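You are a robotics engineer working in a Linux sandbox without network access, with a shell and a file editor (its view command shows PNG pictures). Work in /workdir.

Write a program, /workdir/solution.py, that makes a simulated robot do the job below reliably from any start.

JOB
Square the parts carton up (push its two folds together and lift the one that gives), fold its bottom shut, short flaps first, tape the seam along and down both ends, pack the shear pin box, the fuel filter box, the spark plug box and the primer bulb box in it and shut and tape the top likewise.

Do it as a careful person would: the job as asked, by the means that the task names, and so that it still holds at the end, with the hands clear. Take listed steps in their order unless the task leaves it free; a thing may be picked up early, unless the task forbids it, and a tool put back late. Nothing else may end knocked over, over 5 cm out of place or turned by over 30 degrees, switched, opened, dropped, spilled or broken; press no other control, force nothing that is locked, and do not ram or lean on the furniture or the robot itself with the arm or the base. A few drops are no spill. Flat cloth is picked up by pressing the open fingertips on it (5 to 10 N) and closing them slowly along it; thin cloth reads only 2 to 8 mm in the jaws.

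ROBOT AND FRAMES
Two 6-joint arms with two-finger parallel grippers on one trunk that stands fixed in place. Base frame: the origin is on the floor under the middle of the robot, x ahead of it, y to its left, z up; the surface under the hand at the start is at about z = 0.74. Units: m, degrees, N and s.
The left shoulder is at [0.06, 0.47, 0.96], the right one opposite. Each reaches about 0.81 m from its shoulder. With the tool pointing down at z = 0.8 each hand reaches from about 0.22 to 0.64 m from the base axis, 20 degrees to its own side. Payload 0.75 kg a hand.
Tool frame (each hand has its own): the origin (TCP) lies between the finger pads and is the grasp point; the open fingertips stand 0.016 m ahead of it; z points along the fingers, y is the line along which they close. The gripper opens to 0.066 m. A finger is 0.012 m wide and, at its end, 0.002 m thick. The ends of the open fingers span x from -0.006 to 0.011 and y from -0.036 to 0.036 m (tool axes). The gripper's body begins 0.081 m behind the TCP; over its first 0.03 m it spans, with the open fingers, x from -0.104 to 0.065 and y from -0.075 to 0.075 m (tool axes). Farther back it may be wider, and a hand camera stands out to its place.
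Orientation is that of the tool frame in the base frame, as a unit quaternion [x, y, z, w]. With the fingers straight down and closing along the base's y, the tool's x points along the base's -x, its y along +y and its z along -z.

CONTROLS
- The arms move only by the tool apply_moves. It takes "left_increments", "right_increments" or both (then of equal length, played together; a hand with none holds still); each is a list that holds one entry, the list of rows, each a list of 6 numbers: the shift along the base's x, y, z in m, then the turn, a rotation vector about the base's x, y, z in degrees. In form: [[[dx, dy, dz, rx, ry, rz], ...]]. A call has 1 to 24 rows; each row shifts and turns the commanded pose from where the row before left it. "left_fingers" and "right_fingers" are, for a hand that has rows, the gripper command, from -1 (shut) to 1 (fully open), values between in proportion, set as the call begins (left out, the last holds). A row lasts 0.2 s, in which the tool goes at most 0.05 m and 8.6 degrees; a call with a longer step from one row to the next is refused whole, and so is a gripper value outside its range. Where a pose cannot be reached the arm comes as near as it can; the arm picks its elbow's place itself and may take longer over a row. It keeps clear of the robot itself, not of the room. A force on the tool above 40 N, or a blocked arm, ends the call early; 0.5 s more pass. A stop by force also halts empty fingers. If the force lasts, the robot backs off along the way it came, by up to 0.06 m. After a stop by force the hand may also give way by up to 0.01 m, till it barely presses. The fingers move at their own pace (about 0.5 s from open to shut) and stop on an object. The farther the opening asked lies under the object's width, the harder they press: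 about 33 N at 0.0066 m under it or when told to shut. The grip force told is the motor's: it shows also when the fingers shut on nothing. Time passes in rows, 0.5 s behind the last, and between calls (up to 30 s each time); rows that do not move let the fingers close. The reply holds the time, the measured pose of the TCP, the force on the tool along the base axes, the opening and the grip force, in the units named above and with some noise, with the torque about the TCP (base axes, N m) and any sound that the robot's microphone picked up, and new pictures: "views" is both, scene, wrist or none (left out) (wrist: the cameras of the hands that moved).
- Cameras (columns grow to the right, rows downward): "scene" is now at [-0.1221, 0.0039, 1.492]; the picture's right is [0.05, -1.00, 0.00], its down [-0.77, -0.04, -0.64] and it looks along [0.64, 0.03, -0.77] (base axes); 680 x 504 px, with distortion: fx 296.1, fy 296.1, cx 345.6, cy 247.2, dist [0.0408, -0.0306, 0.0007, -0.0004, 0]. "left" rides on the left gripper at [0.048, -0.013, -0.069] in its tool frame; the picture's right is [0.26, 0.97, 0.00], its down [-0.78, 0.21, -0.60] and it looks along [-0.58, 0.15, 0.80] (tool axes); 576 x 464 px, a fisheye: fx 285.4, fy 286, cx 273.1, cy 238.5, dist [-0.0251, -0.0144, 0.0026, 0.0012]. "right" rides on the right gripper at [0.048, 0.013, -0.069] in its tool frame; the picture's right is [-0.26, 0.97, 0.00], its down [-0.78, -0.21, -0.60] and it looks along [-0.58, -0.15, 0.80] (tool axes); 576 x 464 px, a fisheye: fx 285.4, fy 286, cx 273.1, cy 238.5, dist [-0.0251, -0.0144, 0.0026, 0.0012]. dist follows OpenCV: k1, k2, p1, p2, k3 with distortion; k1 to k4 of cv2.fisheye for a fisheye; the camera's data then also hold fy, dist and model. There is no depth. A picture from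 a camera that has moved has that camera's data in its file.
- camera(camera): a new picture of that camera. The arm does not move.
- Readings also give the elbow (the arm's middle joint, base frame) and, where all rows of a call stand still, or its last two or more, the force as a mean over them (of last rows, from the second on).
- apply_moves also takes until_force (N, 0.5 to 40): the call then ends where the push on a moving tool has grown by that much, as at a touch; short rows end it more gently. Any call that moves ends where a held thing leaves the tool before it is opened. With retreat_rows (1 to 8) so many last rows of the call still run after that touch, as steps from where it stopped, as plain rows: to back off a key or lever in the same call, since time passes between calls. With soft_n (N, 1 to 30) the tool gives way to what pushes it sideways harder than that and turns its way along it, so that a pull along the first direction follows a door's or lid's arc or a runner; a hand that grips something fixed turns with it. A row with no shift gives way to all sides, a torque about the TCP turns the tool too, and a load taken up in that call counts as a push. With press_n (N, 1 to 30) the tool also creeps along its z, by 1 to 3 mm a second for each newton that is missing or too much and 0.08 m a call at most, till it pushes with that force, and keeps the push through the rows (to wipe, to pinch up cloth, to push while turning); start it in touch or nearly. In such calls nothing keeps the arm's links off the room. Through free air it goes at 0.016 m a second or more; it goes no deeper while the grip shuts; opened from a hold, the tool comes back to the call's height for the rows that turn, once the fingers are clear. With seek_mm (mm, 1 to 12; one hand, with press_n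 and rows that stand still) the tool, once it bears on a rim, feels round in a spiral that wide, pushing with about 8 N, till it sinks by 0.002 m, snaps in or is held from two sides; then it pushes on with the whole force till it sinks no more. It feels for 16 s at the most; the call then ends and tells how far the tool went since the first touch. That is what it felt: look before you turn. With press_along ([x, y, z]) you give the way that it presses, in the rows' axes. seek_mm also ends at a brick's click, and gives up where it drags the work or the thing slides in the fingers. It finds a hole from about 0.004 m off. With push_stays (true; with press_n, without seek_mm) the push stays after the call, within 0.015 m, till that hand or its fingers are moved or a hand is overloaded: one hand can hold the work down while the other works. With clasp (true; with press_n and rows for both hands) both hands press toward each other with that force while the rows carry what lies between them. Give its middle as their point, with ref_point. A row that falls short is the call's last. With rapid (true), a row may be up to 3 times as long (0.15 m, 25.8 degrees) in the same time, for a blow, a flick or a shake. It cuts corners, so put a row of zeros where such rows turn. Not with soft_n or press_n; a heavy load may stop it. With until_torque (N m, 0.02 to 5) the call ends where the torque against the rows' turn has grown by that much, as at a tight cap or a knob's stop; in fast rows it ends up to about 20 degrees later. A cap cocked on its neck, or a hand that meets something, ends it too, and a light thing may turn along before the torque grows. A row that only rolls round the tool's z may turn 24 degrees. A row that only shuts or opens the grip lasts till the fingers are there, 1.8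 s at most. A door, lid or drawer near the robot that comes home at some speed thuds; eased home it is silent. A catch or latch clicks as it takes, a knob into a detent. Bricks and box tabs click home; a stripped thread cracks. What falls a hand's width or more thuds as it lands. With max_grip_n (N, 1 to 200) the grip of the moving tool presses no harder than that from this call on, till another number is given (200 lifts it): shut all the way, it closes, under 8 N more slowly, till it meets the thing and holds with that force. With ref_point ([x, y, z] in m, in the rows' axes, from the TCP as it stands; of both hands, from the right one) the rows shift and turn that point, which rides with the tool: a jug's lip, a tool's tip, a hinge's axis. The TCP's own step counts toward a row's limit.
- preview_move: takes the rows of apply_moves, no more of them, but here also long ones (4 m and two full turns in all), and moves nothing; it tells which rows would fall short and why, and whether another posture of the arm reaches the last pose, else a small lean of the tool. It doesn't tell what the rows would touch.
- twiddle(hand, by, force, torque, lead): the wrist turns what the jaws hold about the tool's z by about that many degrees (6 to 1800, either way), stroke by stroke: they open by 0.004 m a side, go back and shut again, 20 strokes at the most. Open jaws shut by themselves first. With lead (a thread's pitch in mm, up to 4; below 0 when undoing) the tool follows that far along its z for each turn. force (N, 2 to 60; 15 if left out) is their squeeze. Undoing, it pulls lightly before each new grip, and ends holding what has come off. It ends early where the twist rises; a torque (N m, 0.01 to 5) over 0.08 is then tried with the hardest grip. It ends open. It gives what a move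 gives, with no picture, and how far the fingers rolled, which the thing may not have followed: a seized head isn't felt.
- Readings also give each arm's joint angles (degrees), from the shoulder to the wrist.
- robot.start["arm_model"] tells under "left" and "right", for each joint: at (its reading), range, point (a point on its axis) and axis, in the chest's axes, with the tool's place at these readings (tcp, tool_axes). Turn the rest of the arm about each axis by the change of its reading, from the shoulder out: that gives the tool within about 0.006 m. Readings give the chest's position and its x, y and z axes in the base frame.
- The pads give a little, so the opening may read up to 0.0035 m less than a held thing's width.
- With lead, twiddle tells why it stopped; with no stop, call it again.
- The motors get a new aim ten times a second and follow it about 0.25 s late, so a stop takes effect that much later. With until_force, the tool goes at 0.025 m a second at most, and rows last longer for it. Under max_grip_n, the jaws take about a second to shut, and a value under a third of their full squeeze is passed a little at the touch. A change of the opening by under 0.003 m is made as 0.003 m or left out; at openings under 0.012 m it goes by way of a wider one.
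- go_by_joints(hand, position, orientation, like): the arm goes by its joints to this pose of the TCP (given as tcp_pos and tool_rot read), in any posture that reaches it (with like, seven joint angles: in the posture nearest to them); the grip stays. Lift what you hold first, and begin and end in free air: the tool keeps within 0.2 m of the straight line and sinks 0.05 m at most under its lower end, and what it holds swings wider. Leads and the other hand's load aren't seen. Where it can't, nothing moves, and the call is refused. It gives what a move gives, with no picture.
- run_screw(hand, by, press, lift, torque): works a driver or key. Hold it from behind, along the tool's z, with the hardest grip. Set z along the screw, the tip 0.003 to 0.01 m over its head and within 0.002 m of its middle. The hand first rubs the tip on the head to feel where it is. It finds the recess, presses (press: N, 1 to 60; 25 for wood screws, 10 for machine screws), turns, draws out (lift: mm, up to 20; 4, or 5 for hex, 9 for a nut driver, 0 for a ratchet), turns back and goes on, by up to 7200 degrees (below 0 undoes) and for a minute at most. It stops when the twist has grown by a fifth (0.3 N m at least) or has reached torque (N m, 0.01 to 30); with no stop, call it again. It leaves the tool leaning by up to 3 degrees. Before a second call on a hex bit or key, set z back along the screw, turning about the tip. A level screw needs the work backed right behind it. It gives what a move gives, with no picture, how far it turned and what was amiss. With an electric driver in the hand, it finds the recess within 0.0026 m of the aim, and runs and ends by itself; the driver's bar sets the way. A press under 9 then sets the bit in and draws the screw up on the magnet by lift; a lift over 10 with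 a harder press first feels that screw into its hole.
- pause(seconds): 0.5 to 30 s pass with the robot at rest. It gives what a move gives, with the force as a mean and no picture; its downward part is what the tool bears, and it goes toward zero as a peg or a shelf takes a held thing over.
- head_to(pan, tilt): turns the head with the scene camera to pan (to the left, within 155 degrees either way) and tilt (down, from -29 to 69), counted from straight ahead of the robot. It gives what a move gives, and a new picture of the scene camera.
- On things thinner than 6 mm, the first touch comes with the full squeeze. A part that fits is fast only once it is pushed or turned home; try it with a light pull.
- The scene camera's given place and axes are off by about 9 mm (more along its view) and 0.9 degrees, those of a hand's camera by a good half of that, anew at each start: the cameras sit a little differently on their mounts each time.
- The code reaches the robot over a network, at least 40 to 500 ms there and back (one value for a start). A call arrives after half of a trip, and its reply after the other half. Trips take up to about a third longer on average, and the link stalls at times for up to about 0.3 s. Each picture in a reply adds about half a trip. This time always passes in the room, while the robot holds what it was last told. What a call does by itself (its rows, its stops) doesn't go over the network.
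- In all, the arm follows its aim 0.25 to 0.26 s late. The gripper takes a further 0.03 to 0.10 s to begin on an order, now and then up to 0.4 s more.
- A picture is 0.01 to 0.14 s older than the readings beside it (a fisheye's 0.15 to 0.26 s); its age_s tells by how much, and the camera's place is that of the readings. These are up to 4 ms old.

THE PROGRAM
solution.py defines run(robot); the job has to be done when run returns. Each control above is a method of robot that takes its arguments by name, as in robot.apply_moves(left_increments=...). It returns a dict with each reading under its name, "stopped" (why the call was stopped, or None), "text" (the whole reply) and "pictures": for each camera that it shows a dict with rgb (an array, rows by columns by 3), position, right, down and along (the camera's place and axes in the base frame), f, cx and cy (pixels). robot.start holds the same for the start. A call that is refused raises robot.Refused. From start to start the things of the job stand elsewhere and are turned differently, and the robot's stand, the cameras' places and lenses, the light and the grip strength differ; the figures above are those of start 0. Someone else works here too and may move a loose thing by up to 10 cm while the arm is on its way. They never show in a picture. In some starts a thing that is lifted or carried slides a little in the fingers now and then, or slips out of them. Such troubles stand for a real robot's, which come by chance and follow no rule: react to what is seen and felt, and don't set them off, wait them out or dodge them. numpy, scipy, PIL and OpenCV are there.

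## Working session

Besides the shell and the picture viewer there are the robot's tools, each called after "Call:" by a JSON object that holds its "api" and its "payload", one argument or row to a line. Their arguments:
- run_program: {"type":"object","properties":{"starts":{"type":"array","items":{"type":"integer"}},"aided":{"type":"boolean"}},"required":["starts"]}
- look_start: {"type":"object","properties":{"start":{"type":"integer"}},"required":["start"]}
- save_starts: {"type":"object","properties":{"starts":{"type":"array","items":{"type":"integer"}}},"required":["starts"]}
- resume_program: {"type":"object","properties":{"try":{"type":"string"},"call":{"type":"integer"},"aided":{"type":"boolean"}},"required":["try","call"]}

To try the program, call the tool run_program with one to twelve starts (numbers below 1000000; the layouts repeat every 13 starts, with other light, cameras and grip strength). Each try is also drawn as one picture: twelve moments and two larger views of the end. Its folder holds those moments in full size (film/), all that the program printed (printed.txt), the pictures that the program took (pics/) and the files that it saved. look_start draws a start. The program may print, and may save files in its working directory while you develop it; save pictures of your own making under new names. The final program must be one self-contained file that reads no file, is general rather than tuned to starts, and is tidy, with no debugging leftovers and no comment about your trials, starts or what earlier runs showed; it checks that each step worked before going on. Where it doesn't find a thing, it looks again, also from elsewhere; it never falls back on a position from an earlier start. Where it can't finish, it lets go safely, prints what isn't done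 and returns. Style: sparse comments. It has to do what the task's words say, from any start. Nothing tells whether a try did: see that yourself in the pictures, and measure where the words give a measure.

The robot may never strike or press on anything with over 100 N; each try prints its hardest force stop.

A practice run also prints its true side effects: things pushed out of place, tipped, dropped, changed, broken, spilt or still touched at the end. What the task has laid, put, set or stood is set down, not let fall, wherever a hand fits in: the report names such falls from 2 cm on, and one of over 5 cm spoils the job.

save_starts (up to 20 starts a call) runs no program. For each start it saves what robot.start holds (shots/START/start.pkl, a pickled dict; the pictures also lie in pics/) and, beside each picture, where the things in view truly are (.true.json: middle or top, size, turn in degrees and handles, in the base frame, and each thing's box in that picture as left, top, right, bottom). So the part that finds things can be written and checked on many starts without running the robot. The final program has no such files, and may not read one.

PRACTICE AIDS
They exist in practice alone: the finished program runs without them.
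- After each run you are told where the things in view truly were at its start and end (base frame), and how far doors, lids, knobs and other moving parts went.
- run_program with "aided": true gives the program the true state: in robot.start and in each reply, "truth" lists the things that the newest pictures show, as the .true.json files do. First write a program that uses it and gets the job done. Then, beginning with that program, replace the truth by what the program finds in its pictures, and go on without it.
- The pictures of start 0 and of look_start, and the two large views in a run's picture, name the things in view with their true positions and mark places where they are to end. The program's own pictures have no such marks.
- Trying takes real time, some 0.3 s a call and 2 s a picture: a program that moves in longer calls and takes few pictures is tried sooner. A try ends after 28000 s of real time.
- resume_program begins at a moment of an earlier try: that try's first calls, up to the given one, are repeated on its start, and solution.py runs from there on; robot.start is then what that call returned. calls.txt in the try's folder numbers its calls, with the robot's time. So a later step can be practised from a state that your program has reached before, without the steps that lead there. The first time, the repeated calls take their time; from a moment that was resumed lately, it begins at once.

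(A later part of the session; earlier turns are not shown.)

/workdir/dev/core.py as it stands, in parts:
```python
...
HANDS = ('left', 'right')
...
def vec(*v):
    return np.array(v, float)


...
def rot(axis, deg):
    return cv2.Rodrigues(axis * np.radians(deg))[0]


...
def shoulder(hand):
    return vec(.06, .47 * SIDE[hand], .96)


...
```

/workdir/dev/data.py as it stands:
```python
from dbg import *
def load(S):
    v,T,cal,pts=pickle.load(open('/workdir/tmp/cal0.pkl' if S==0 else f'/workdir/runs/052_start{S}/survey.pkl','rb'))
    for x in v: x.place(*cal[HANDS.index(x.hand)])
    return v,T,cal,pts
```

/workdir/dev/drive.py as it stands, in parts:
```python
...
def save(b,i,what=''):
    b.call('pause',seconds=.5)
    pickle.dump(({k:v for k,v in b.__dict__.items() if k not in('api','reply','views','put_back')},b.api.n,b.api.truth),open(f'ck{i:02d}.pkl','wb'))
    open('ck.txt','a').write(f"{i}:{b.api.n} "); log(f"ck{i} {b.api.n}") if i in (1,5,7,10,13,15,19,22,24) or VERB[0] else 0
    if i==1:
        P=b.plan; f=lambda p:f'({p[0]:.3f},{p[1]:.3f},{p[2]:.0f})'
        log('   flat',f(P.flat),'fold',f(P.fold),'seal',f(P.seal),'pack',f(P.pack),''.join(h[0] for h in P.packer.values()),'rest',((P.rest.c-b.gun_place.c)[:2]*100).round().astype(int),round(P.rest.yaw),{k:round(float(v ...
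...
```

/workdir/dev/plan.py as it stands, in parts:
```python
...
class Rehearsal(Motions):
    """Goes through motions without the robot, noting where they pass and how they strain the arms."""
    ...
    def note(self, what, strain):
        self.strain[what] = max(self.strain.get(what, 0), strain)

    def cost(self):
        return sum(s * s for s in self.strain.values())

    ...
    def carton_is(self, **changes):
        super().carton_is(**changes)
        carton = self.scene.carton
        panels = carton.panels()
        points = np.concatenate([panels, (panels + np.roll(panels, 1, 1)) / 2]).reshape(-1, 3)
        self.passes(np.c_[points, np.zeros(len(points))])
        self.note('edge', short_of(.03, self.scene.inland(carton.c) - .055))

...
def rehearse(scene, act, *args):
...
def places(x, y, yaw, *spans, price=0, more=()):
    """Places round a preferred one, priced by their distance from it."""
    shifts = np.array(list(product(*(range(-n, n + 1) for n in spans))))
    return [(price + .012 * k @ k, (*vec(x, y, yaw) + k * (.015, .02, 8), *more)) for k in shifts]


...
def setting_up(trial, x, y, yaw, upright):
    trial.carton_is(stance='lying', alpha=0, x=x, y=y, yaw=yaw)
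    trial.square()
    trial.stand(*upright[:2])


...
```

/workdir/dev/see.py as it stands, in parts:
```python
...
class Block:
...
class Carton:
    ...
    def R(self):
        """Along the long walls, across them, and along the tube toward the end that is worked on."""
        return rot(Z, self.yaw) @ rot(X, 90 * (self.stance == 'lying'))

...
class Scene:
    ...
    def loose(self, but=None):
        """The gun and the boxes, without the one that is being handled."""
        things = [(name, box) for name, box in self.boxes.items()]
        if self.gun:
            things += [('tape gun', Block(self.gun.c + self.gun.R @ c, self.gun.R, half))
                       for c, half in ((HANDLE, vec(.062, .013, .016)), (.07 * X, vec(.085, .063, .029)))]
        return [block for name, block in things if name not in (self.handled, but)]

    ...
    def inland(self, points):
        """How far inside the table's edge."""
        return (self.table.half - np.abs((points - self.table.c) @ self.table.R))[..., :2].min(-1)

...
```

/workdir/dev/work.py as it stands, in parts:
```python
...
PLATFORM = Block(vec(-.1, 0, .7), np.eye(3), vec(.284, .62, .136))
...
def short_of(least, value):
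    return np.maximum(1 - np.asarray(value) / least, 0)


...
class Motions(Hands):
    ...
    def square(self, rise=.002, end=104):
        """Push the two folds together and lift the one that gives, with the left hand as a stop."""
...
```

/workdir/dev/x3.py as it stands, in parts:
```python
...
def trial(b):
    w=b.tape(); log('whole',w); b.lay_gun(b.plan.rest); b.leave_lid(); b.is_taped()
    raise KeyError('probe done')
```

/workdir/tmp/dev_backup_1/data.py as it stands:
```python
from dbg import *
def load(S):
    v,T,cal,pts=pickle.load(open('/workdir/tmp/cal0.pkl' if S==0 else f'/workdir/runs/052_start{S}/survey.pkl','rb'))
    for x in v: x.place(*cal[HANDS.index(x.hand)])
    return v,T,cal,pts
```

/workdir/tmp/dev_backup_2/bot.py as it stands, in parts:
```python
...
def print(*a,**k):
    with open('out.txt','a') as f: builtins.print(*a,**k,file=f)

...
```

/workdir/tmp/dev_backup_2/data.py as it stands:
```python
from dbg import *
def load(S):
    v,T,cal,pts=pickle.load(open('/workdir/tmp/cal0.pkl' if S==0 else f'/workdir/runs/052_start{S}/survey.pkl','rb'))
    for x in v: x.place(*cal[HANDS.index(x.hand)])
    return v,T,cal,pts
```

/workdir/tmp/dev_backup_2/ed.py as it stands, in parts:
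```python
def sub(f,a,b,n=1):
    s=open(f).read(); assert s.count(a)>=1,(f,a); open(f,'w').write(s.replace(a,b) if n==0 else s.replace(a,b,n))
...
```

View /workdir/tmp/m.png

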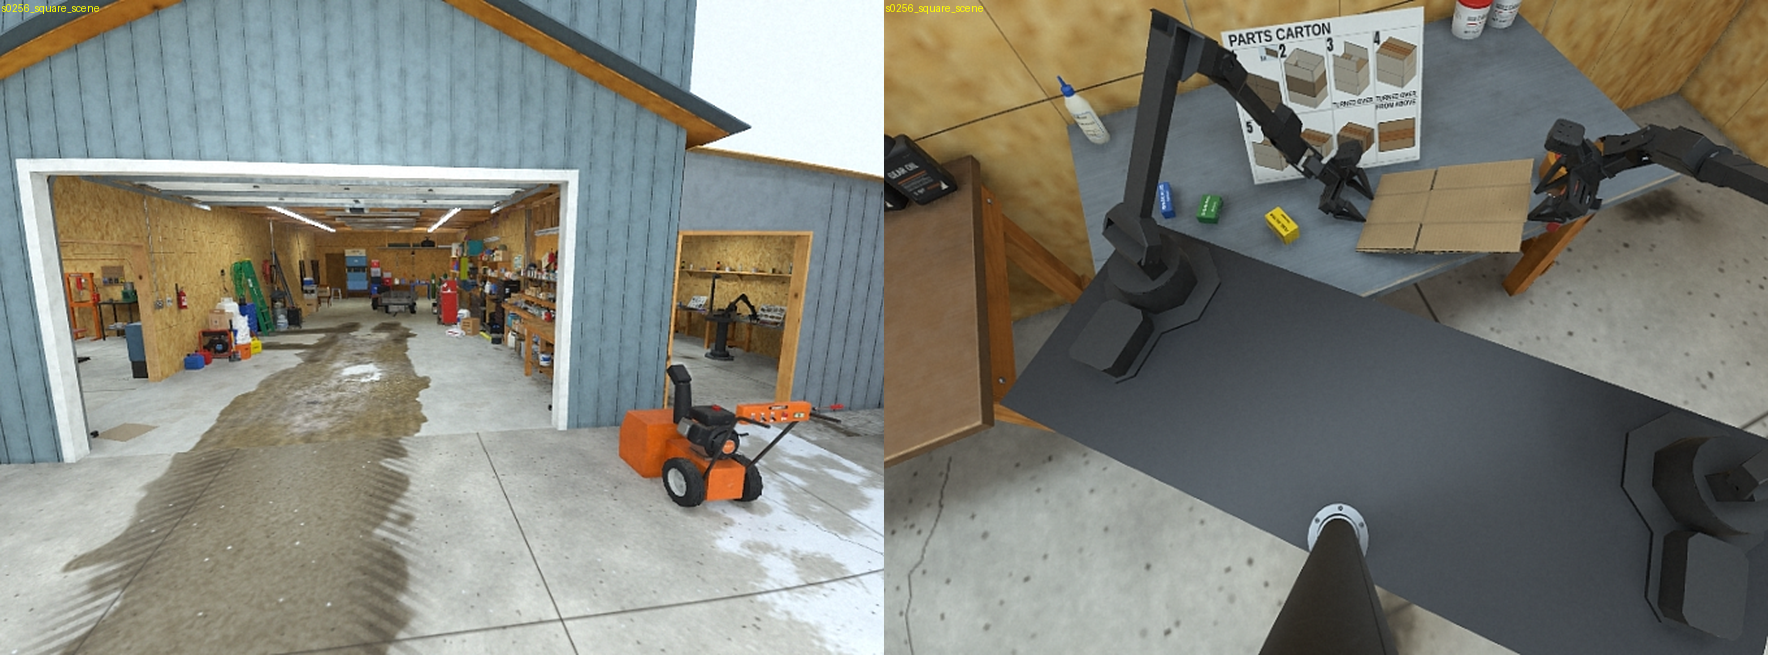

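```bash
cd /workdir && cat dev/plan.py
```

```text
from copy import copy
from work import *

# ---------------------------------------------------------------- planning


class Rehearsal(Motions):
    """Goes through motions without the robot, noting where they pass and how they strain the arms."""

    def __init__(self, scene):
        self.scene, self.arm, self.held = copy(scene), {h: Arm(h) for h in HANDS}, {h: GUN[:0] for h in HANDS}
        self.scene.boxes = dict(scene.boxes)
        self.passed, self.heard, self.strain, self.put_back = [], [], {}, {}
        for h in HANDS:
            self.arm[h].q = HOME

    def note(self, what, strain):
        self.strain[what] = max(self.strain.get(what, 0), strain)

    def cost(self):
        return sum(s * s for s in self.strain.values())

    def low(self, height):
        balls = np.concatenate(self.passed)
        return balls[balls[:, 2] - balls[:, 3] < self.scene.z + height]

    def passes(self, balls):
        self.passed.append(balls)
        self.note('leaflet', short_of(.025, gaps(self.scene.leaflet, balls).min()))
        for block in self.scene.loose():
            self.note('things', short_of(.006, gaps(block, balls).min()) / 2)
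        self.note('platform', short_of(.02, gaps(PLATFORM, balls).min()))

    def carton_is(self, **changes):
        super().carton_is(**changes)
        carton = self.scene.carton
        panels = carton.panels()
        points = np.concatenate([panels, (panels + np.roll(panels, 1, 1)) / 2]).reshape(-1, 3)
        self.passes(np.c_[points, np.zeros(len(points))])
        self.note('edge', short_of(.03, self.scene.inland(carton.c) - .055))

    def play(self, tracks, *_, **__):
        for h, track in tracks.items():
            arm, q = self.arm[h], np.array(track)[:, :6]
            bodies = np.array([self.body(h, stop) for stop in q])
            self.passes(bodies.reshape(-1, 4))
            self.note('table', short_of(.006, gaps(self.scene.table, bodies[:, -len(GRIPPER) - 4:]).min()))
            self.note('limits', short_of(8, min(map(margin, q))) + 3 * short_of(3, min(map(margin, q))))
            self.note('stretch', short_of(24, q[:, 2].min() - BEND))
            self.note('wrist', max(np.abs(np.diff(q[:, 3], prepend=arm.q[3])).max() - 40, 0) / 20)
            if arm.load[0]:
                torque = max(weight_torques(h, s)[1] + arm.load[0] * norm((forward(h, s)[0] - shoulder(h))[:2]) for s in q)
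                self.note('load', max(torque - 10.3, 0))
                self.note('wrist', 2 * short_of(18, np.abs(q[:, 4]).min()))
            arm.q = q[-1]

    def travel(self, poses, **_):
        for h, to in poses.items():
            self.arm[h].q = self.angles(h, to)
        self.play({h: [self.arm[h].q] for h in poses})

    def anchor(self, hand, q):
        self.arm[hand].q = q

    def trace(self, paths, *_):
        return super().trace(paths, .05, 15)

    def pose(self, hand):
        return self.goal(hand)

    def width(self, hand):
        return 0

    def expect(self, *_):
        pass

    def settle(self, *_, **__):
        pass


def rehearse(scene, act, *args):
    trial = Rehearsal(scene)
    try:
        act(trial, *args)
    except Failed:
        trial.note('reach', 30)
    return trial


def best(scene, act, options, least=100):
    """Of (price, arguments) the arguments that are cheapest, counting the strain of acting on them."""
    chosen = None
    for price, args in sorted(options, key=lambda option: option[0]):
        if price >= least:
            break
        cost = price + rehearse(scene, act, *args).cost()
        if cost < least:
            least, chosen = cost, args
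    return chosen


def places(x, y, yaw, *spans, price=0, more=()):
    """Places round a preferred one, priced by their distance from it."""
    shifts = np.array(list(product(*(range(-n, n + 1) for n in spans))))
    return [(price + .012 * k @ k, (*vec(x, y, yaw) + k * (.015, .02, 8), *more)) for k in shifts]


def apart(points, most=8):
    """The first few of some points that lie apart from each other."""
    for _ in range(most):
        if len(points):
            yield points[0]
            points = points[norm(points - points[0]) > .04]


def setting_up(trial, x, y, yaw, upright):
    trial.carton_is(stance='lying', alpha=0, x=x, y=y, yaw=yaw)
    trial.square()
    trial.stand(*upright[:2])


def folding(trial, x, y, yaw, seal):
    trial.carton_is(stance='standing', alpha=38, x=x, y=y, yaw=yaw)
    trial.shear(x, y, yaw)
    trial.fold_short()
    trial.turn_by_flap(*seal)


def sealing(trial, x, y, yaw):
    for stance in ('sitting', 'standing'):
        trial.carton_is(stance=stance, alpha=90, x=x, y=y, yaw=yaw)
        if stance == 'sitting':
            trial.clasp(x, y, yaw)
            trial.fold_short()
        trial.fold_long()
        trial.holds_gun()
        trial.tape()
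        trial.holds_nothing('right')


def lifting(trial, gun):
    trial.scene.gun = gun
    trial.take_gun()
    trial.lay_gun(gun)


def next_drag(scene, to):
    """The longest stroke that drags the gun toward a place."""
    gun = scene.gun
    ways = [(2 * (1 - t) + tilt / 200 + abs(skew) / 20,
             (replace(gun.turned(t * wrap(to.yaw - gun.yaw)), c=gun.c + t * (to.c - gun.c)), aim(skew, tilt)))
            for t in (1, .75, .5, .25) for tilt in range(0, 61, 10) for skew in (0, -8, 8)]
    chosen = best(scene, Motions.drag_gun, ways, 5)
    if not chosen:
        raise Failed('the tape gun is out of reach')
    return chosen


def taking(trial, *grip):
    inhand = trial.take_box(*grip)
    if trial.scene.carton.alpha:
        trial.note('carton', short_of(.03, gaps(trial.scene.carton.bounds(), np.concatenate(trial.passed)).min() + .02))
    return inhand


def shifting(trial, hand, name, box, R, to):
    trial.put_box(hand, name, taking(trial, hand, name, box, R), to, .05)


# where each box is let go, clear of the short flaps' sweep: along the seam, across it, and the height of its bottom
SLOTS = {'shear pin box': (-.033, .029, .008), 'fuel filter box': (.024, .024, .008),
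         'spark plug box': (.014, .019, .044), 'primer bulb box': (-.03, -.037, .014)}


def slot(carton, packer, name, half):
    """The box as it lies in the carton, and the tool's orientation for setting it there."""
    along, across, bottom = SLOTS[name]
    a, m, _ = carton.R.T
    aside, away = -SIDE[packer['primer bulb box']] * across * m, -SIDE[packer[name]] * m
    box = Block(vec(carton.x, carton.y, carton.table + bottom + half[2]) + along * a + aside, rot(Z, heading(away)), half)
    lean = -np.sign(along) * np.clip((abs(along) - .016) / .0014, 0, 9)
    return box, rot(m, lean) @ aim(heading(away), 10 * (aside @ away > 0 and bottom < .02))


def headroom(carton, box):
    return carton.top[2] + .014 - box.c[2] + box.half[2]


def over_slot(carton, box, p, R):
    """From the pose that sets a box in the carton, the pose clear of the flaps where the hand waits."""
    return p + (headroom(carton, box) + .07) * Z, rot(R[:, 1], -20) @ R


def packing(trial, x, y, yaw, packer):
    trial.carton_is(stance='sitting', alpha=90, x=x, y=y, yaw=yaw)
    trial.splay()
    for name, hand in packer.items():
        box, R = slot(trial.scene.carton, packer, name, vec(*BOXES[name][1]) / 2)
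        p = trial.grasp(box, R)[0]
        trial.travel({hand: over_slot(trial.scene.carton, box, p, R)})
        trial.follow({hand: [(p + headroom(trial.scene.carton, box) * Z, R), (p, R)]})


class Plan:
    """Where on the table each part of the job is done, and where the gun and the boxes wait meanwhile."""

    def __init__(self, scene):
        self.bare = copy(scene)
        self.bare.boxes, self.bare.gun = {}, None
        self.seal = self.choose(sealing, places(.41, -.09, -14, 3, 6, 3))
        self.fold = self.choose(folding, places(.39, 0, -90, 3, 6, 2, more=[self.seal]))[:3]
        self.flat = self.choose(setting_up, places(.435, -.03, -90, 4, 6, 4, more=[self.fold]))[:3]
        rows = ('shear pin box', 'primer bulb box'), ('fuel filter box', 'spark plug box')
        nearer = [HANDS[int(sum(scene.boxes[name].c[1] for name in row) < 0)] for row in rows]
        for hands in (nearer, ['left'] * 2, ['right'] * 2):
            self.packer = {name: hand for row, hand in zip(rows, hands) for name in row}
            self.pack = self.choose(packing, places(.385, 0, 0, 3, 6, 3, more=[self.packer]))[:3]
            self.sweep(scene)
            trial = copy(scene)
            trial.boxes = {}
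            for name in BOXES:
                spots = self.spots(trial, name, scene.boxes[name].c)
                if len(spots):
                    trial.boxes[name] = Block(spots[0], np.eye(3), scene.boxes[name].half)
            if len(trial.boxes) == len(BOXES):
                return
        raise Failed('there is no room to lay the boxes aside')

    def choose(self, act, options):
        chosen = best(self.bare, act, options)
        if not chosen:
            raise Failed(f'no place on the table does for the {act.__name__}')
        return chosen

    def sweep(self, scene):
        flat, gun, trial = scene.carton, scene.gun, Rehearsal(self.bare)
        for t in np.linspace(0, 1, 13):
            trial.carton_is(x=flat.x + t * (self.flat[0] - flat.x), y=flat.y + t * (self.flat[1] - flat.y),
                            yaw=flat.yaw + t * wrap(self.flat[2] - flat.yaw))
        setting_up(trial, *self.flat, self.fold)
        folding(trial, *self.fold, self.seal)
        trial.clasp(*self.pack, flip=True)
        trial.splay()
        trial.clasp(*self.seal)
        sealing(trial, *self.seal)
        low, options = trial.low(.08), []
        for dx, dy, aside in product(np.arange(-.3, .1, .02), np.arange(-.2, .11, .02), (30, 40, 55)):
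            c = gun.c + vec(dx, dy, 0)
            self.bare.gun = rest = Block(c, rot(Z, heading(c - shoulder('right')) - aside), gun.half)
            if scene.inland(c + np.array([ROLL, GRIP + .04 * X]) @ rest.R.T).min() > .025:
                crowded = short_of(.015, min(gaps(part, low).min() for part in self.bare.loose()))
                options.append((3 * np.hypot(dx, dy) + aside / 200 + 2 * crowded ** 2, (rest,)))
        self.bare.gun = None
        self.rest, = self.choose(lifting, options)
        trial.scene.gun = gun
        for to in (self.rest, gun):
            while not trial.scene.gun.near(to, .01, 5):
                trial.drag_gun(*next_drag(trial.scene, to))
        lifting(trial, self.rest)
        self.swept, self.strain = trial.low(.046), trial.strain
        self.open_carton = Carton('sitting', scene.z, *self.pack, left=-50, right=-50)

    def spots(self, scene, name, near):
        """Where a box may wait, the near and roomy places first."""
        points = scene.level(.015)[::4, ::4].reshape(-1, 3)
        points = points[norm(points - shoulder(self.packer[name])) < .65]
        room = self.parking(scene, name, points)
        return points[room > 0][np.argsort((norm(points - near) - 10 * np.minimum(room, .025))[room > 0])]

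    def parking(self, scene, name, points):
        """How much room a box has at each point, to wait there till it is packed; under zero is too little."""
        away = norm((points - shoulder(self.packer[name]))[:, :2])
        room = [(norm(points[:, None, :2] - self.swept[:, :2]) - self.swept[:, 3]).min(1) - .055,
                scene.inland(points) - .04, PLATFORM.distance(points) - .085, .575 - away, away - .23, .74 - np.abs(points[:, 1]),
                self.open_carton.bounds().distance(points) - .11, scene.leaflet.distance(points) - .085,
                (scene.leaflet.c - points) @ scene.leaflet.R[:, 0] + .08]
        room += [2 * (block.distance(points) - .065) for block in scene.loose(name)]
        return np.min(room, 0)

    def shift(self, scene, name):
        """How to move a box to a place to wait, or with the other hand to where its packer reaches it; it ends lying flat."""
        box, packer = scene.boxes[name], self.packer[name]
        grips = [(tilt / 200 + abs(lean) / 25 + (.5 + 9 * box.upright) * (b.half[1] > b.half[0]), b,
                  rot(b.R[:, 0], lean) @ aim(b.yaw, tilt))
                 for b in box.quarters() if b.half[1] < .028 for tilt in range(0, 61, 15) for lean in (0, -15, 15, -25, 25)]
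        points = scene.level(.015)[::6, ::6].reshape(-1, 3)
        room = [block.distance(points) for block in (scene.leaflet, *scene.loose())] + [np.abs(scene.off_flat(points))]
        points = points[(np.min(room, 0) > .05) & (scene.inland(points) > .04) & (points[:, 0] > .3)]
        between = points[np.argsort(np.max([norm(points - shoulder(h)) for h in HANDS], 0))]
        moves = (packer, self.spots(scene, name, box.c)), (HANDS[packer == 'left'], between), (packer, between)
        for least, (hand, spots) in product((3, 12), moves):
            costs = [price + rehearse(scene, taking, hand, name, b, R).cost() for price, b, R in grips]
            ways = [(costs[i] + .05 * k + abs(twist) / 100, (hand, name, *grips[i][1:], to.tipped(tip)))
                    for i in np.argsort(costs)[:5] for k, p in enumerate(apart(spots)) for twist in (0, -40, 40)
                    for to in [scene.resting(*p[:2], heading(p - shoulder(hand)) + twist, grips[i][1].half)]
                    for tip in ((-50, 50) if box.upright else (0,))]
            chosen = best(scene, shifting, ways, least)
            if chosen:
                return chosen
        raise Failed(f'the {name} is out of reach')
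```

```bash
cd /workdir && grep -n "class Scene" -A95 dev/see.py; cat dev/dry2.py
```

```text
201:class Scene:
202-    """What the hand cameras have found on the table."""
203-    carton = gun = handled = None
204-    CELL = .004
205-    GRID = np.dstack([*np.meshgrid(np.arange(.1, 1.2, CELL), np.arange(-1, 1, CELL), indexing='ij')])
206-
207-    def __init__(self, views, points):
208-        self.z, self.boxes = .745, {}
209-        self.clear = {h: cv2.erode(clear_pixels([v for v in views if v.hand == h]).astype(np.uint8), np.ones((7, 7)))
210-                      for h in HANDS}
211-        self.find_leaflet(points)
212-        self.find_table(views)
213-
214-    def solids(self):
215-        return [self.table, self.leaflet, self.carton.bounds(), *self.loose()]
216-
217-    def loose(self, but=None):
218-        """The gun and the boxes, without the one that is being handled."""
219-        things = [(name, box) for name, box in self.boxes.items()]
220-        if self.gun:
221-            things += [('tape gun', Block(self.gun.c + self.gun.R @ c, self.gun.R, half))
222-                       for c, half in ((HANDLE, vec(.062, .013, .016)), (.07 * X, vec(.085, .063, .029)))]
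223-        return [block for name, block in things if name not in (self.handled, but)]
224-
225-    def sample(self, view, points):
226-        u = view.project(points).astype(np.float32)
227-        return cv2.remap(view.rgb, u, None, cv2.INTER_LINEAR), cv2.remap(self.clear[view.hand], u, None, cv2.INTER_NEAREST)
228-
229-    def evidence(self, view, points, kind):
230-        rgb, clear = self.sample(view, points)
231-        return evidence(rgb, self.colour[view.hand], kind) * clear
232-
233-    def level(self, height):
234-        return np.dstack([self.GRID, np.full(self.GRID.shape[:2], self.z + height)])
235-
236-    def plan(self, views, kind, height):
237-        """Mean evidence for a colour on a level over the table, as a map."""
238-        w = np.array([self.evidence(v, self.level(height), kind) for v in views])
239-        return w.sum(0) / (np.abs(w).sum(0) + .3)
240-
241-    def blobs(self, mask, width):
242-        """Centre, size and heading of the patches that are this wide, largest first."""
243-        n = int(width / self.CELL) | 1
244-        mask = cv2.morphologyEx(mask.astype(np.uint8), cv2.MORPH_OPEN, cv2.getStructuringElement(cv2.MORPH_ELLIPSE, (n, n)))
245-        found = []
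246-        for outline in sorted(cv2.findContours(mask, cv2.RETR_EXTERNAL, cv2.CHAIN_APPROX_SIMPLE)[0],
247-                              key=cv2.contourArea, reverse=True):
248-            c, size, angle = cv2.minAreaRect(self.GRID[outline[:, 0, 1], outline[:, 0, 0]].astype(np.float32))
249-            found.append((vec(*c), vec(max(size), min(size)), angle + 90 * (size[0] < size[1])))
250-        return found
251-
252-    def inland(self, points):
253-        """How far inside the table's edge."""
254-        return (self.table.half - np.abs((points - self.table.c) @ self.table.R))[..., :2].min(-1)
255-
256-    def off_flat(self, points):
257-        """How far beside the carton; under zero is on it while it lies flat."""
258-        if self.carton.alpha:
259-            return np.maximum(self.carton.bounds().distance(points), 0)
260-        return Block(self.carton.c, rot(Z, self.carton.yaw), vec(.171, .117, 1)).distance(points)
261-
262-    def resting(self, x, y, yaw, half):
263-        return Block(vec(x, y, self.z + half[2] + .008 * (self.off_flat(vec(x, y, self.z)) < 0)), rot(Z, yaw), half)
264-
265-    def behind_leaflet(self, eye, rays):
266-        sheet = self.leaflet
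267-        far = (sheet.c - eye) @ sheet.R[:, 0] / (rays @ sheet.R[:, 0] + 1e-12)
268-        return (far > 0) & (sheet.distance(eye + rays * far[..., None]) < .012)
269-
270-    def backs(self, eye, rays, kind):
271-        """Which rays have the bare table behind them, not something of a like colour."""
272-        def on_level(height):
273-            return eye + rays * ((self.z + height - eye[2]) / np.minimum(rays[..., 2:], -1e-3))
274-
275-        plain = (self.inland(on_level(0)) > .008) & ~self.behind_leaflet(eye, rays)
276-        if self.gun and kind != 'gun':
277-            plain &= norm(on_level(.025) - self.gun.c - self.gun.R @ vec(.06, 0, 0)) > .105
278-        return plain
279-
280-    def sights(self, views, centre, radius, kind, most=6):
281-        sights = [Sight(v, centre, radius, kind, self) for v in views
282-                  if unit(centre - v.p) @ v.R[:, 2] > .45]
283-        return sorted(sights, key=lambda s: -np.abs(s.w[70:210, 70:210]).mean() * s.R[2, 2] ** 2 / (.2 + norm(centre - s.p)))[:most]
284-
285-    def find_table(self, views):
286-        points, sheet = self.level(0)[::3, ::3], self.leaflet
287-        near = (sheet.distance(points) < .25) & ((points - sheet.c) @ sheet.R[:, 0] < 0)
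288-        self.colour = {}
289-        for h in HANDS:
290-            seen = [self.sample(v, points) for v in views if v.hand == h]
291-            rgb = np.concatenate([rgb[(clear > 0) & near] for rgb, clear in seen])
292-            rgb = rgb[rgb.max(1) < 1.4 * rgb.min(1)]
293-            colour = max(rgb[::len(rgb) // 60], key=lambda c: evidence(rgb[::4], c, 'table').sum())
294-            for _ in range(3):
295-                colour = np.median(rgb[evidence(rgb, colour, 'table') > 0], 0)
296-            self.colour[h] = colour
"""offline pass through the job with perfect perception"""
import sys,traceback
from data import *
import job
from job import *
job.print=lambda *a: builtins.print('   >',*a)
NOISE=0; rng=np.random.default_rng(0)
class Dry(Job):
    def __init__(s,scene):
        s.scene=scene; s.arm={h:Arm(h) for h in HANDS}; s.held={h:GUN[:0] for h in HANDS}; s.heard=[]; s.put_back={}; s.worst=(0,''); s.n=0
        for h in HANDS: s.arm[h].q=HOME
    def play(s,tracks,*a,**k):
        import inspect
        if inspect.stack()[1].function=='travel':
            c=s.crowding(tracks)
            if c>s.worst[0]: s.worst=(round(c,1),inspect.stack()[2].function)
        for h,t in tracks.items(): s.arm[h].q=np.array(t[-1][:6]); assert margin(s.arm[h].q)>0,(h,s.arm[h].q)
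        s.n+=1
    def anchor(s,h,q): s.arm[h].q=q
    def pose(s,h): return s.goal(h)
    def joints(s,h): return s.arm[h].q
    def width(s,h): return 0.03
    def settle(s,*a,**k): pass
    def expect(s,ok,why):
        if not ok and not any(w in why for w in('missed','jams','not take','caught')): raise Failed(why)
    views=[]
    def look(s,*h): return list(h)
    def box_below(s,h,name): return s.scene.boxes[name]
    def gun_is_there(s): return True
    def see_box(s,name,views=None):
        if views is None: assert s.watch(s.scene.boxes[name].c,s.facing(s.scene.boxes[name].c))
        return s.scene.boxes[name]
    def see_gun(s,views=None): assert s.watch(s.scene.gun.c,['right']); return s.scene.gun
    def see_carton(s,*free,hands=HANDS):
        assert len(s.watch(s.scene.carton.c,hands))==len(hands); c=s.scene.carton; k=NOISE*(len(hands)==2)
        s.scene.carton=replace(c,x=c.x+k*.005*rng.normal(),y=c.y+k*.005*rng.normal(),yaw=c.yaw+k*2.5*rng.normal(),alpha=c.alpha+k*3*rng.normal()*('alpha' in free))
        return s.scene.carton
    def see_held(s,h,name,inhand): return inhand
    def call(s,*a,**k): pass
    def withdraw(s,*h): raise
    def is_taped(s): return True
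    def put_box(s,h,name,inhand,box,above):
        if above<.09: builtins.print('     ',h,name,'to',box.c[:2].round(2),round(box.yaw))
        super().put_box(h,name,inhand,box,above)
    def slide(s,*a): builtins.print('      slide',a[0],np.round(a[1:],2)); super().slide(*a)
    def drag_gun(s,to,R): builtins.print('      drag',round(np.degrees(np.arccos(-R[2,2]))),round(heading(R[:,1]))-90,to.c[:2].round(2),round(to.yaw)); super().drag_gun(to,R)
Scene.is_packed=lambda *a:True
from copy import deepcopy
from collections import Counter
for S in map(int,sys.argv[1:]):
  sc0=pickle.load(open(f'../tmp/scene{S}.pkl','rb')); t=time.time(); builtins.print('layout',S); f=f'../tmp/plan{S}.pkl'; fails=Counter(); pr=builtins.print
  for it in range(1+int(os.environ.get('MC',0))):
    sc=deepcopy(sc0); b=Dry(sc); NOISE=it>0; what='plan'
    if it: builtins.print=lambda *a:0
    try:
        if os.path.exists(f) and (it or not os.environ.get('NEW')): b.plan=pickle.load(open(f,'rb'))
        else:
            b.plan=P=Plan(sc); pickle.dump(b.plan,open(f,'wb')); g=lambda p:f'({p[0]:.3f},{p[1]:.3f},{p[2]:.0f})'
            builtins.print('   flat',g(P.flat),'fold',g(P.fold),'seal',g(P.seal),'pack',g(P.pack),''.join(h[0] for h in P.packer.values()),'rest',((P.rest.c-sc.gun.c)[:2]*100).round().astype(int),round(P.rest.yaw),{k:round(float(v),1) for k,v in P.strain.items() if v>.3})
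        b.gun_place=sc.gun; steps=b.steps()[1:]
        if it: sc.boxes=dict(parked); steps=steps[4:]
        for what,act,*args in steps:
            if 'gun ready' in what: parked=dict(sc.boxes)
            b.worst=(0,''); act(*args)
            if b.worst[0]>4.5: fails['crowd '+what+' '+b.worst[1]]+=1
    except Exception as e:
        fails['FAILED '+what+' | '+str(e).split('[')[0]+' | '+' < '.join(f'{t.name}:{t.lineno}' for t in traceback.extract_tb(e.__traceback__)[::-1][:5])]+=1
        if not it: break
  builtins.print=pr
  for k,v in fails.items(): pr('  ',v,k)
  pr(f'   {time.time()-t:.0f}s')
```

```bash
cd /workdir/dev && cat > top.py <<'EOF'
import sys
from data import *
from plan import *
from PIL import Image,ImageDraw
ims=[]
for S in map(int,sys.argv[1:]):
    sc=pickle.load(open(f'../tmp/scene{S}.pkl','rb')); P=pickle.load(open(f'../tmp/plan{S}.pkl','rb'))
    im=Image.new('RGB',(800,600),'white'); d=ImageDraw.Draw(im); px=lambda p:(400-p[1]*500,570-p[0]*500)
    def rect(b,col):
        d.polygon([px(b.c+b.R@(b.half*(i,j,0))) for i,j in ((1,1),(1,-1),(-1,-1),(-1,1))],outline=col)
    rect(sc.table,'gray'); rect(sc.leaflet,'blue'); rect(PLATFORM,'black')
    for b in sc.loose(): rect(b,'green')
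    x,y,yaw=P.flat; rect(Block(vec(x,y,0),rot(Z,yaw),vec(.171,.117,1)),'red')
    c=sc.carton; rect(Block(c.c,rot(Z,c.yaw),vec(.171,.117,1)),'pink')
    for h in HANDS: p=px(shoulder(h)); d.ellipse([p[0]-4,p[1]-4,p[0]+4,p[1]+4],fill='black')
    e=rot(Z,yaw)[:,0]; n=rot(Z,yaw)[:,1]
    print(S,P.flat,[round(float(sc.inland(vec(x,y,0)+s*.192*e+k*.034*n)),3) for s in (-1,1) for k in (-1,1)],sc.table.c,sc.table.half,sc.table.yaw)
    d.text((5,5),str(S),fill='black'); ims.append(im)
o=Image.new('RGB',(800*2,600))
for i,m in enumerate(ims[:2]): o.paste(m,(800*i,0))
o.save('../tmp/m.png')
EOF
PYTHONPATH=.:$PYTHONPATH python3 top.py 3 6 0 1 2 4 5 7 8 9 10 11 12; sed -n 296,312p see.py
```

```text
3 (np.float64(0.45), np.float64(-0.03), np.float64(-90.0)) [0.211, 0.259, -0.061, -0.013] [0.62   0.1969 0.445 ] [0.38 0.69 0.3 ] 45.10730062312654
6 (np.float64(0.45), np.float64(-0.009999999999999998), np.float64(-90.0)) [0.177, 0.225, -0.094, -0.046] [0.6222 0.2623 0.445 ] [0.38 0.69 0.3 ] 44.887496610141255
0 (np.float64(0.435), np.float64(-0.03), np.float64(-90.0)) [0.146, 0.214, 0.152, 0.219] [ 0.6328 -0.0091  0.445 ] [0.38 0.69 0.3 ] -0.8875800526695158
1 (np.float64(0.435), np.float64(-0.03), np.float64(-90.0)) [0.108, 0.176, 0.105, 0.173] [ 0.6748 -0.0438  0.445 ] [0.38 0.69 0.3 ] 0.4604601936474925
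2 (np.float64(0.435), np.float64(-0.03), np.float64(-90.0)) [0.109, 0.177, 0.109, 0.177] [ 0.672 -0.242  0.445] [0.38 0.69 0.3 ] -0.0002491470791984753
4 (np.float64(0.45), np.float64(-0.03), np.float64(-90.0)) [0.169, 0.237, 0.175, 0.243] [ 0.6232 -0.1074  0.445 ] [0.38 0.69 0.3 ] -0.9047119361495586
5 (np.float64(0.45), np.float64(-0.03), np.float64(-90.0)) [0.172, 0.24, 0.172, 0.24] [ 0.624 -0.098  0.445] [0.38 0.69 0.3 ] 0.0015584367579900187
7 (np.float64(0.45), np.float64(-0.03), np.float64(-90.0)) [0.18, 0.248, 0.18, 0.248] [ 0.616 -0.002  0.445] [0.38 0.69 0.3 ] 0.005629153427679832
8 (np.float64(0.435), np.float64(-0.03), np.float64(-90.0)) [0.147, 0.215, 0.153, 0.221] [ 0.6313 -0.0091  0.445 ] [0.38 0.69 0.3 ] -0.8973507398916495
9 (np.float64(0.435), np.float64(-0.009999999999999998), np.float64(-90.0)) [0.213, 0.281, 0.213, 0.281] [ 0.568  -0.0441  0.445 ] [0.38 0.69 0.3 ] 0.004205509878417093
10 (np.float64(0.435), np.float64(-0.03), np.float64(-90.0)) [0.209, 0.277, 0.211, 0.279] [ 0.571  -0.0499  0.445 ] [0.38 0.69 0.3 ] -0.40755930667353296
11 (np.float64(0.435), np.float64(-0.03), np.float64(-90.0)) [0.156, 0.224, 0.154, 0.222] [ 0.6255 -0.001   0.445 ] [0.38 0.69 0.3 ] 0.2718033777640362
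12 (np.float64(0.435), np.float64(-0.03), np.float64(-90.0)) [0.101, 0.169, 0.101, 0.169] [ 0.68  -0.046  0.445] [0.38 0.69 0.3 ] -2.095058594431495e-05
            self.colour[h] = colour
        cells, w = self.GRID[::2, ::2].reshape(-1, 2), self.plan(views, 'table', 0)[::2, ::2].ravel() + .2

        def cost(t):
            inside = TABLE_HALF[:2] - np.abs((cells - t[:2]) @ rot(Z, t[2] * 100)[:2, :2])
            return -w @ np.clip(inside.min(1) / .016 + .5, 0, 1)

        t = min((minimize(cost, np.r_[sheet.c[:2], (sheet.yaw + k) / 100], method='Powell',
                          options=dict(xtol=1e-3, direc=.03 * np.eye(3))) for k in (-15, 15)), key=lambda r: r.fun).x
        self.table = Block(vec(*t[:2], self.z - TABLE_HALF[2]), rot(Z, t[2] * 100), TABLE_HALF)

    def find_leaflet(self, points):
        """The printed sheet that leans back by 30 degrees behind the work."""
        p = points[(norm(points[:, :2]) < 1.2) & (np.abs(points[:, 2] - self.z - .14) < .12)]

        def on_sheet(yaw):
            R = rot(Z, yaw) @ rot(Y, 30)
```

View /workdir/tmp/m.png

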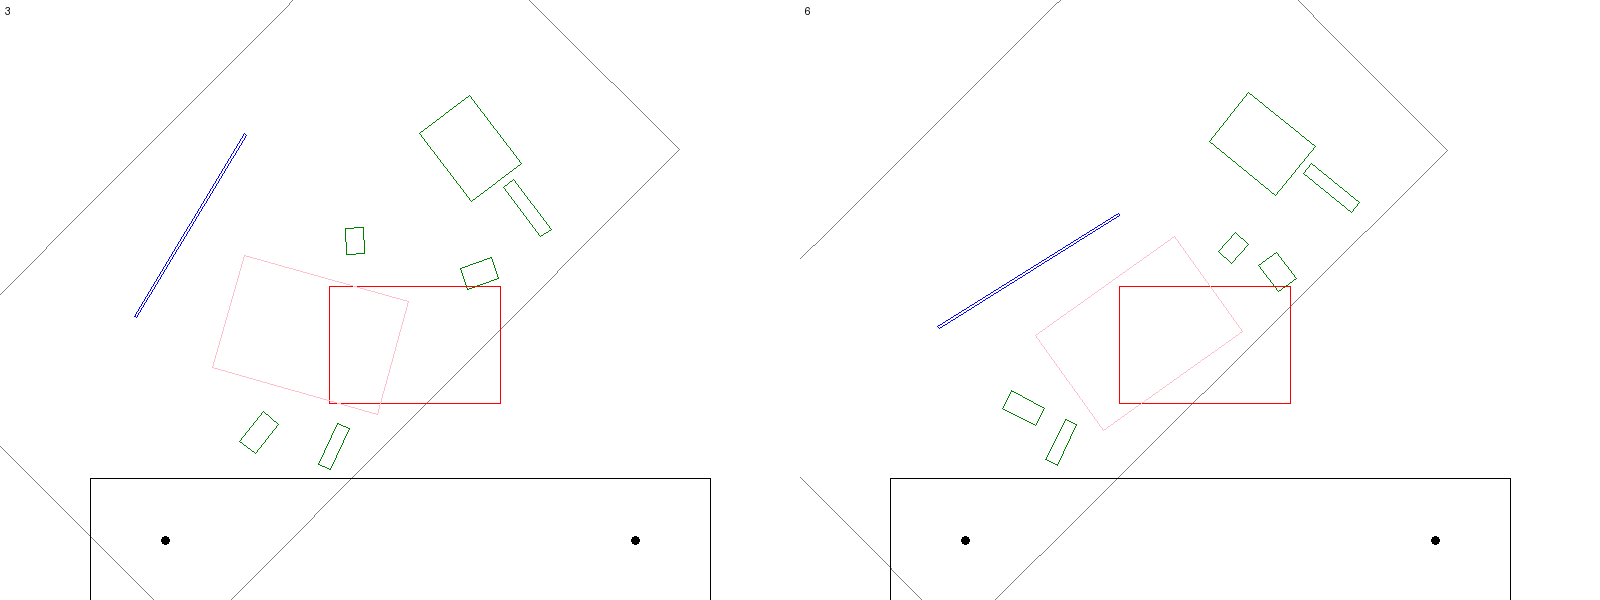

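```bash
cd /workdir/dev && cat ed.py && cat > e.py <<'EOF'
from ed import *
sub('plan.py',"""    trial.carton_is(stance='lying', alpha=0, x=x, y=y, yaw=yaw)
    trial.square()
""","""    trial.carton_is(stance='lying', alpha=0, x=x, y=y, yaw=yaw)
    fingertips = vec(x, y, 0) + np.array(list(product((-.195, .195), (-.036, .036), [0]))) @ rot(Z, yaw).T
    trial.note('overhang', short_of(.012, trial.scene.inland(fingertips).min()))
    trial.square()
""")
EOF
export PYTHONPATH=.:$PYTHONPATH; python3 e.py && cat > t1.py <<'EOF'
import sys
from data import *
from plan import *
for S in map(int,sys.argv[1:]):
    sc=pickle.load(open(f'../tmp/scene{S}.pkl','rb')); P=pickle.load(open(f'../tmp/plan{S}.pkl','rb')); o=[]
    bare=copy(sc); bare.boxes,bare.gun={},None
    for price,a in places(.435,.05,-66,5,4,3,more=[P.fold]):
        x,y,yaw=a[:3]
        f=vec(x, y, 0) + np.array(list(product((-.195, .195), (-.036, .036), [0]))) @ rot(Z, yaw).T
        if sc.inland(f).min()<-.01: continue
        t=rehearse(bare,setting_up,*a); o.append((t.cost(),np.round(a[:3],3),{k:round(float(v),1) for k,v in t.strain.items() if v>.2}))
    o.sort(key=lambda r:r[0]); print(S,P.fold,len(o))
    for r in o[:8]: print('  ',round(r[0],1),*r[1:])
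EOF
(python3 t1.py 3 & python3 t1.py 6; wait)
```

```text
def sub(f,a,b,n=1):
    s=open(f).read(); assert s.count(a)>=1,(f,a); open(f,'w').write(s.replace(a,b) if n==0 else s.replace(a,b,n))
def cut(f,a,b,new):
    s=open(f).read(); i=s.index(a); j=s.index(b,i+1) if b else len(s); open(f,'w').write(s[:i]+new+s[j:])
6 (np.float64(0.405), np.float64(0.02), np.float64(-90.0)) 370
   900 [  0.39   0.13 -66.  ] {'reach': 30.0}
   900 [  0.405   0.13  -66.   ] {'reach': 30.0}
   900 [  0.405   0.13  -58.   ] {'reach': 30.0}
   900 [  0.42   0.05 -50.  ] {'reach': 30.0}
   900 [  0.42   0.05 -42.  ] {'reach': 30.0}
   900 [  0.42   0.07 -50.  ] {'reach': 30.0}
   900 [  0.42   0.07 -42.  ] {'reach': 30.0}
   900 [  0.42   0.09 -58.  ] {'reach': 30.0}
3 (np.float64(0.39), np.float64(0.02), np.float64(-90.0)) 540
   1.3 [  0.48   0.05 -90.  ] {'table': 1.1}
   1.3 [  0.435   0.07  -82.   ] {'table': 1.1}
   1.3 [  0.465   0.05  -82.   ] {'table': 1.1}
   1.3 [  0.48   0.03 -82.  ] {'table': 1.1}
   1.3 [  0.465   0.07  -90.   ] {'table': 1.1}
   1.3 [  0.495   0.03  -90.   ] {'table': 1.1}
   1.3 [  0.435   0.09  -90.   ] {'table': 1.1}
   1.3 [  0.45   0.07 -82.  ] {'table': 1.1}
```

```bash
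cd /workdir/dev && export PYTHONPATH=.:$PYTHONPATH; cat > t2.py <<'EOF'
import sys,traceback
from data import *
from plan import *
S=6
sc=pickle.load(open(f'../tmp/scene{S}.pkl','rb')); P=pickle.load(open(f'../tmp/plan{S}.pkl','rb')); o=[]
bare=copy(sc); bare.boxes,bare.gun={},None
for a in [(.45,-.01,-90),(.48,.05,-90),(.45,.09,-82),(.435,.07,-66),(.48,.07,-82),(.465,.03,-74),(.48,0,-74),(.45,.03,-82)]:
    t=Rehearsal(bare)
    try: setting_up(t,*a,P.fold)
    except Failed as e: print(e,' < '.join(f'{t.name}:{t.lineno}' for t in traceback.extract_tb(e.__traceback__)[::-1][:7]))
    print(a,{k:round(float(v),1) for k,v in t.strain.items() if v>.2})
EOF
python3 t2.py
```

```text
(0.45, -0.01, -90) {'edge': 1.0, 'overhang': 9.1, 'table': 1.1}
(0.48, 0.05, -90) {'leaflet': 1.1, 'edge': 1.0, 'overhang': 3.8, 'table': 1.1}
the right hand does not reach [0.453 0.069 0.881] trace:321 < trace:66 < follow:326 < square:284 < setting_up:120 < <module>:9
(0.45, 0.09, -82) {'leaflet': 0.8, 'overhang': 1.8, 'table': 1.1}
the right hand does not reach [0.448 0.041 0.882] trace:321 < trace:66 < follow:326 < square:284 < setting_up:120 < <module>:9
(0.435, 0.07, -66) {'overhang': 0.3, 'table': 1.1, 'limits': 3.6}
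the right hand does not reach [0.484 0.038 0.882] trace:321 < trace:66 < follow:326 < square:284 < setting_up:120 < <module>:9
(0.48, 0.07, -82) {'leaflet': 0.9, 'overhang': 1.2, 'table': 1.1}
the right hand does not reach [ 0.468 -0.013  0.982] trace:321 < trace:66 < follow:326 < move:331 < shift:334 < stand:315 < setting_up:121
(0.465, 0.03, -74) {'overhang': 2.8, 'table': 1.1, 'stretch': 0.9, 'wrist': 2.3}
the right hand does not reach [ 0.411 -0.048  0.904] trace:321 < trace:66 < follow:326 < stand:312 < setting_up:121 < <module>:9
(0.48, 0, -74) {'overhang': 3.6, 'table': 1.1}
(0.45, 0.03, -82) {'edge': 1.0, 'overhang': 5.3, 'table': 1.1, 'stretch': 0.3}
```

```bash
cd /workdir && for f in runs/08[5-9]_start*/trace.txt runs/09*_start*/trace.txt; do echo -n "$(dirname $f | cut -d/ -f2) "; grep -m1 "square:27[34]<" $f | grep -o "[lr] q[-0-9,]* e[-0-9,]* F[-0-9,]*" | sed 's/q[-0-9,]* //' | tr '\n' ' '; echo; done; sed -n 225,365p dev/core.py
```

```text
087_start0 l e0,0,6 F-6,5,15 r e0,0,3 F-3,-2,8 
087_start1 l e-1,0,3 F-2,3,9 r e0,0,0 F-1,1,2 
087_start4 l e-1,1,5 F-2,7,17 r e0,0,3 F-2,-2,12 
087_start8 l e1,0,3 F-1,3,10 r e0,0,2 F0,-2,8 
088_start1 l e1,1,2 F1,1,6 r e0,0,1 F0,1,3 
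088_start2 l e2,0,4 F-2,5,13 r e0,1,2 F-3,-2,9 
088_start3 
088_start5 l e2,-1,8 F-4,6,16 r e1,0,6 F-6,-5,16 
089_start5 
090_start5 
091_start3 l e0,-1,5 F0,5,15 r e-2,-1,-5 F1,0,-1 
091_start5 l e2,-1,9 F-8,7,19 r e2,0,7 F-6,-4,14 
091_start6 l e-1,0,4 F-2,6,13 r e-3,-3,-6 F-2,-1,-1 
091_start9 l e2,0,4 F1,3,11 r e0,0,1 F-2,-2,8 
    """Moves the hands through true poses, making up for joint offsets, sag and friction."""

    def __init__(self, robot):
        self.api, self.reply, self.heard = robot, robot.start, []
        self.arm = {h: Arm(h) for h in HANDS}
        for h in HANDS:
            self.resync(h)

    def call(self, name, **args):
        try:
            self.reply = getattr(self.api, name)(**args)
        except self.api.Refused as refusal:
            raise Failed(str(refusal))
        self.heard += [line for line in self.reply['text'].splitlines() if line.startswith('heard')]
        return self.reply

    def listen(self):
        """A test of whether a sound has been heard from now on."""
        start = len(self.heard)
        return lambda sound: any(sound in line for line in self.heard[start:])

    def joints(self, hand):
        return reading(self.reply, hand)[2] + self.arm[hand].offset

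    def pose(self, hand):
        return corrected(hand, *reading(self.reply, hand), self.arm[hand].offset)

    def goal(self, hand):
        return forward(hand, self.arm[hand].q)

    def width(self, hand):
        return self.reply[hand + '_gripper_width']

    def resync(self, hand):
        arm = self.arm[hand]
        arm.q, arm.way, arm.bias, arm.push = self.joints(hand), FREE, FREE, FREE
        arm.sent = arm.command(arm.q, 0)

    def anchor(self, hand, q):
        """Go by joints, which also makes the controller's aim known exactly."""
        arm = self.arm[hand]
        arm.q, arm.way, arm.bias, arm.push = q, FREE, FREE, FREE
        p, R = arm.command(q, 0)
        self.call('go_by_joints', hand=hand, position=p.tolist(),
                  orientation=Rotation.from_matrix(R).as_quat().tolist(), like=np.insert(q, 2, 0).tolist())
        arm.sent = p, R
        self.mind_stop(hand)

    def mind_stop(self, *hands):
        trouble = self.reply['stopped'] or 'out of reach' in self.reply['text'] and 'an arm has fallen short of its path'
        if trouble:
            for h in hands:
                self.resync(h)
            raise Stopped(trouble)

    def play(self, tracks, fingers=None, hold=2, **extra):
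        """Run joint tracks of equal length together."""
        aims = {}
        for h, track in tracks.items():
            arm, aims[h] = self.arm[h], []
            for stop in track:
                q, arm.push = stop[:6], stop[6:] if len(stop) > 6 else FREE
                arm.way = np.clip(arm.way + (q - arm.q) / .15, -1, 1)
                arm.q = q
                aims[h].append(arm.command(q, arm.way))
            aims[h] += aims[h][-1:] * (hold - 1) + [arm.command(arm.q, 0)] * (hold > 0)
        rows = {h: [] for h in tracks}
        for step in zip(*aims.values()):
            moves = {}
            for h, (p, R) in zip(aims, step):
                arm = self.arm[h]
                moves[h] = np.r_[p - arm.sent[0], turn_of(R @ arm.sent[1].T)]
                arm.sent = p, R
            n = 1 + int(max(max(norm(m[:3]) / .049, norm(m[3:]) / 8.5) for m in moves.values()))
            for h in rows:
                rows[h] += [(moves[h] / n).tolist()] * n
        grips = {h + '_fingers': float(v) for h, v in (fingers or {}).items()}
        for i in range(0, len(rows[h]), 24):
            self.call('apply_moves', **{h + '_increments': [r[i:i + 24]] for h, r in rows.items()}, **grips, **extra)
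            self.mind_stop(*tracks)

    def trace(self, paths, step=.02, spin=6):
        """Joint tracks along straight lines through each hand's poses, which may carry a push."""
        q, push = {h: self.arm[h].q for h in paths}, {h: self.arm[h].push for h in paths}
        tracks = {h: [] for h in paths}
        for poses in zip(*paths.values()):
            legs = {}
            for h, (p, R, *rest) in zip(paths, poses):
                p0, R0 = forward(h, q[h])
                legs[h] = p0, R0, p - p0, turn_of(R @ R0.T), (rest[0] if rest else FREE) - push[h]
            n = 1 + int(max(max(norm(d) / step, norm(w) / spin, norm(f[:3]) / 3)
                            for _, _, d, w, f in legs.values()) - 1e-6)
            for h, (p0, R0, d, w, f) in legs.items():
                for t in np.arange(1, n + 1) / n:
                    q[h], push[h] = inverse(h, p0 + t * d, turn(t * w) @ R0, q[h]), push[h] + f / n
                    if margin(q[h]) < 0:
                        raise Failed(f'the {h} hand does not reach {np.round(p0 + t * d, 3)}')
                    tracks[h].append(np.r_[q[h], push[h]])
        return tracks

    def follow(self, paths, step=.02, spin=6, **extra):
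        self.play(self.trace(paths, step, spin), **extra)

    def move(self, hand, p=None, R=None, push=FREE, grip=None, **extra):
        p0, R0 = self.goal(hand)
        pose = p0 if p is None else p, R0 if R is None else R, push
        self.follow({hand: [pose]}, fingers=None if grip is None else {hand: grip}, **extra)

    def shift(self, hand, by, **extra):
        self.move(hand, self.goal(hand)[0] + by, **extra)

    def between(self, start, goal):
        """Tracks that run straight in joint space."""
        n = 1 + int(max((np.abs(q - start[h]) / vec(4, 4, 5, 7, 7, 8)).max() for h, q in goal.items()))
        return {h: np.linspace(start[h], q, n + 1)[1:] for h, q in goal.items()}

    def settle(self, *hands, within=.001):
        """Trim the command till hands that hang free are where they should be."""
        for _ in range(3):
            off = [h for h in hands if norm(self.pose(h)[0] - self.goal(h)[0]) > within]
            if not off:
                return
            for h in off:
                arm = self.arm[h]
                miss = inverse(h, *self.goal(h), arm.q) - inverse(h, *self.pose(h), arm.q)
                arm.way = np.clip(miss / .1, -1, 1)
                arm.bias = np.clip(arm.bias + .6 * miss, -3, 3)
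            self.play({h: [self.arm[h].q] for h in off}, hold=3)

    def look(self, *hands):
        reply = self.call('pause', seconds=.5)
        return [View(h, self.api.camera(camera=h)['pictures'][h], reply).place(self.arm[h].offset, self.arm[h].mount)
                for h in hands]


# ---------------------------------------------------------------- calibration

SURVEY = [(.27, .45, 1.08, -10, -10, 0), (.26, .40, 1.08, 80, 55, 130), (.35, .16, 1.04, 80, 60, 100),
          (.40, .35, 1.12, 40, 55, -150), (.38, .15, 1.06, -30, -20, 20), (.30, .20, 1.12, 40, -10, 30),
          (.25, .29, 1.12, -10, 65, -150), (.32, .17, 1.03, -30, 60, 140), (.40, .17, 1.05, -20, -20, -110),
          (.40, .32, 1.06, 35, -20, 0)]
```

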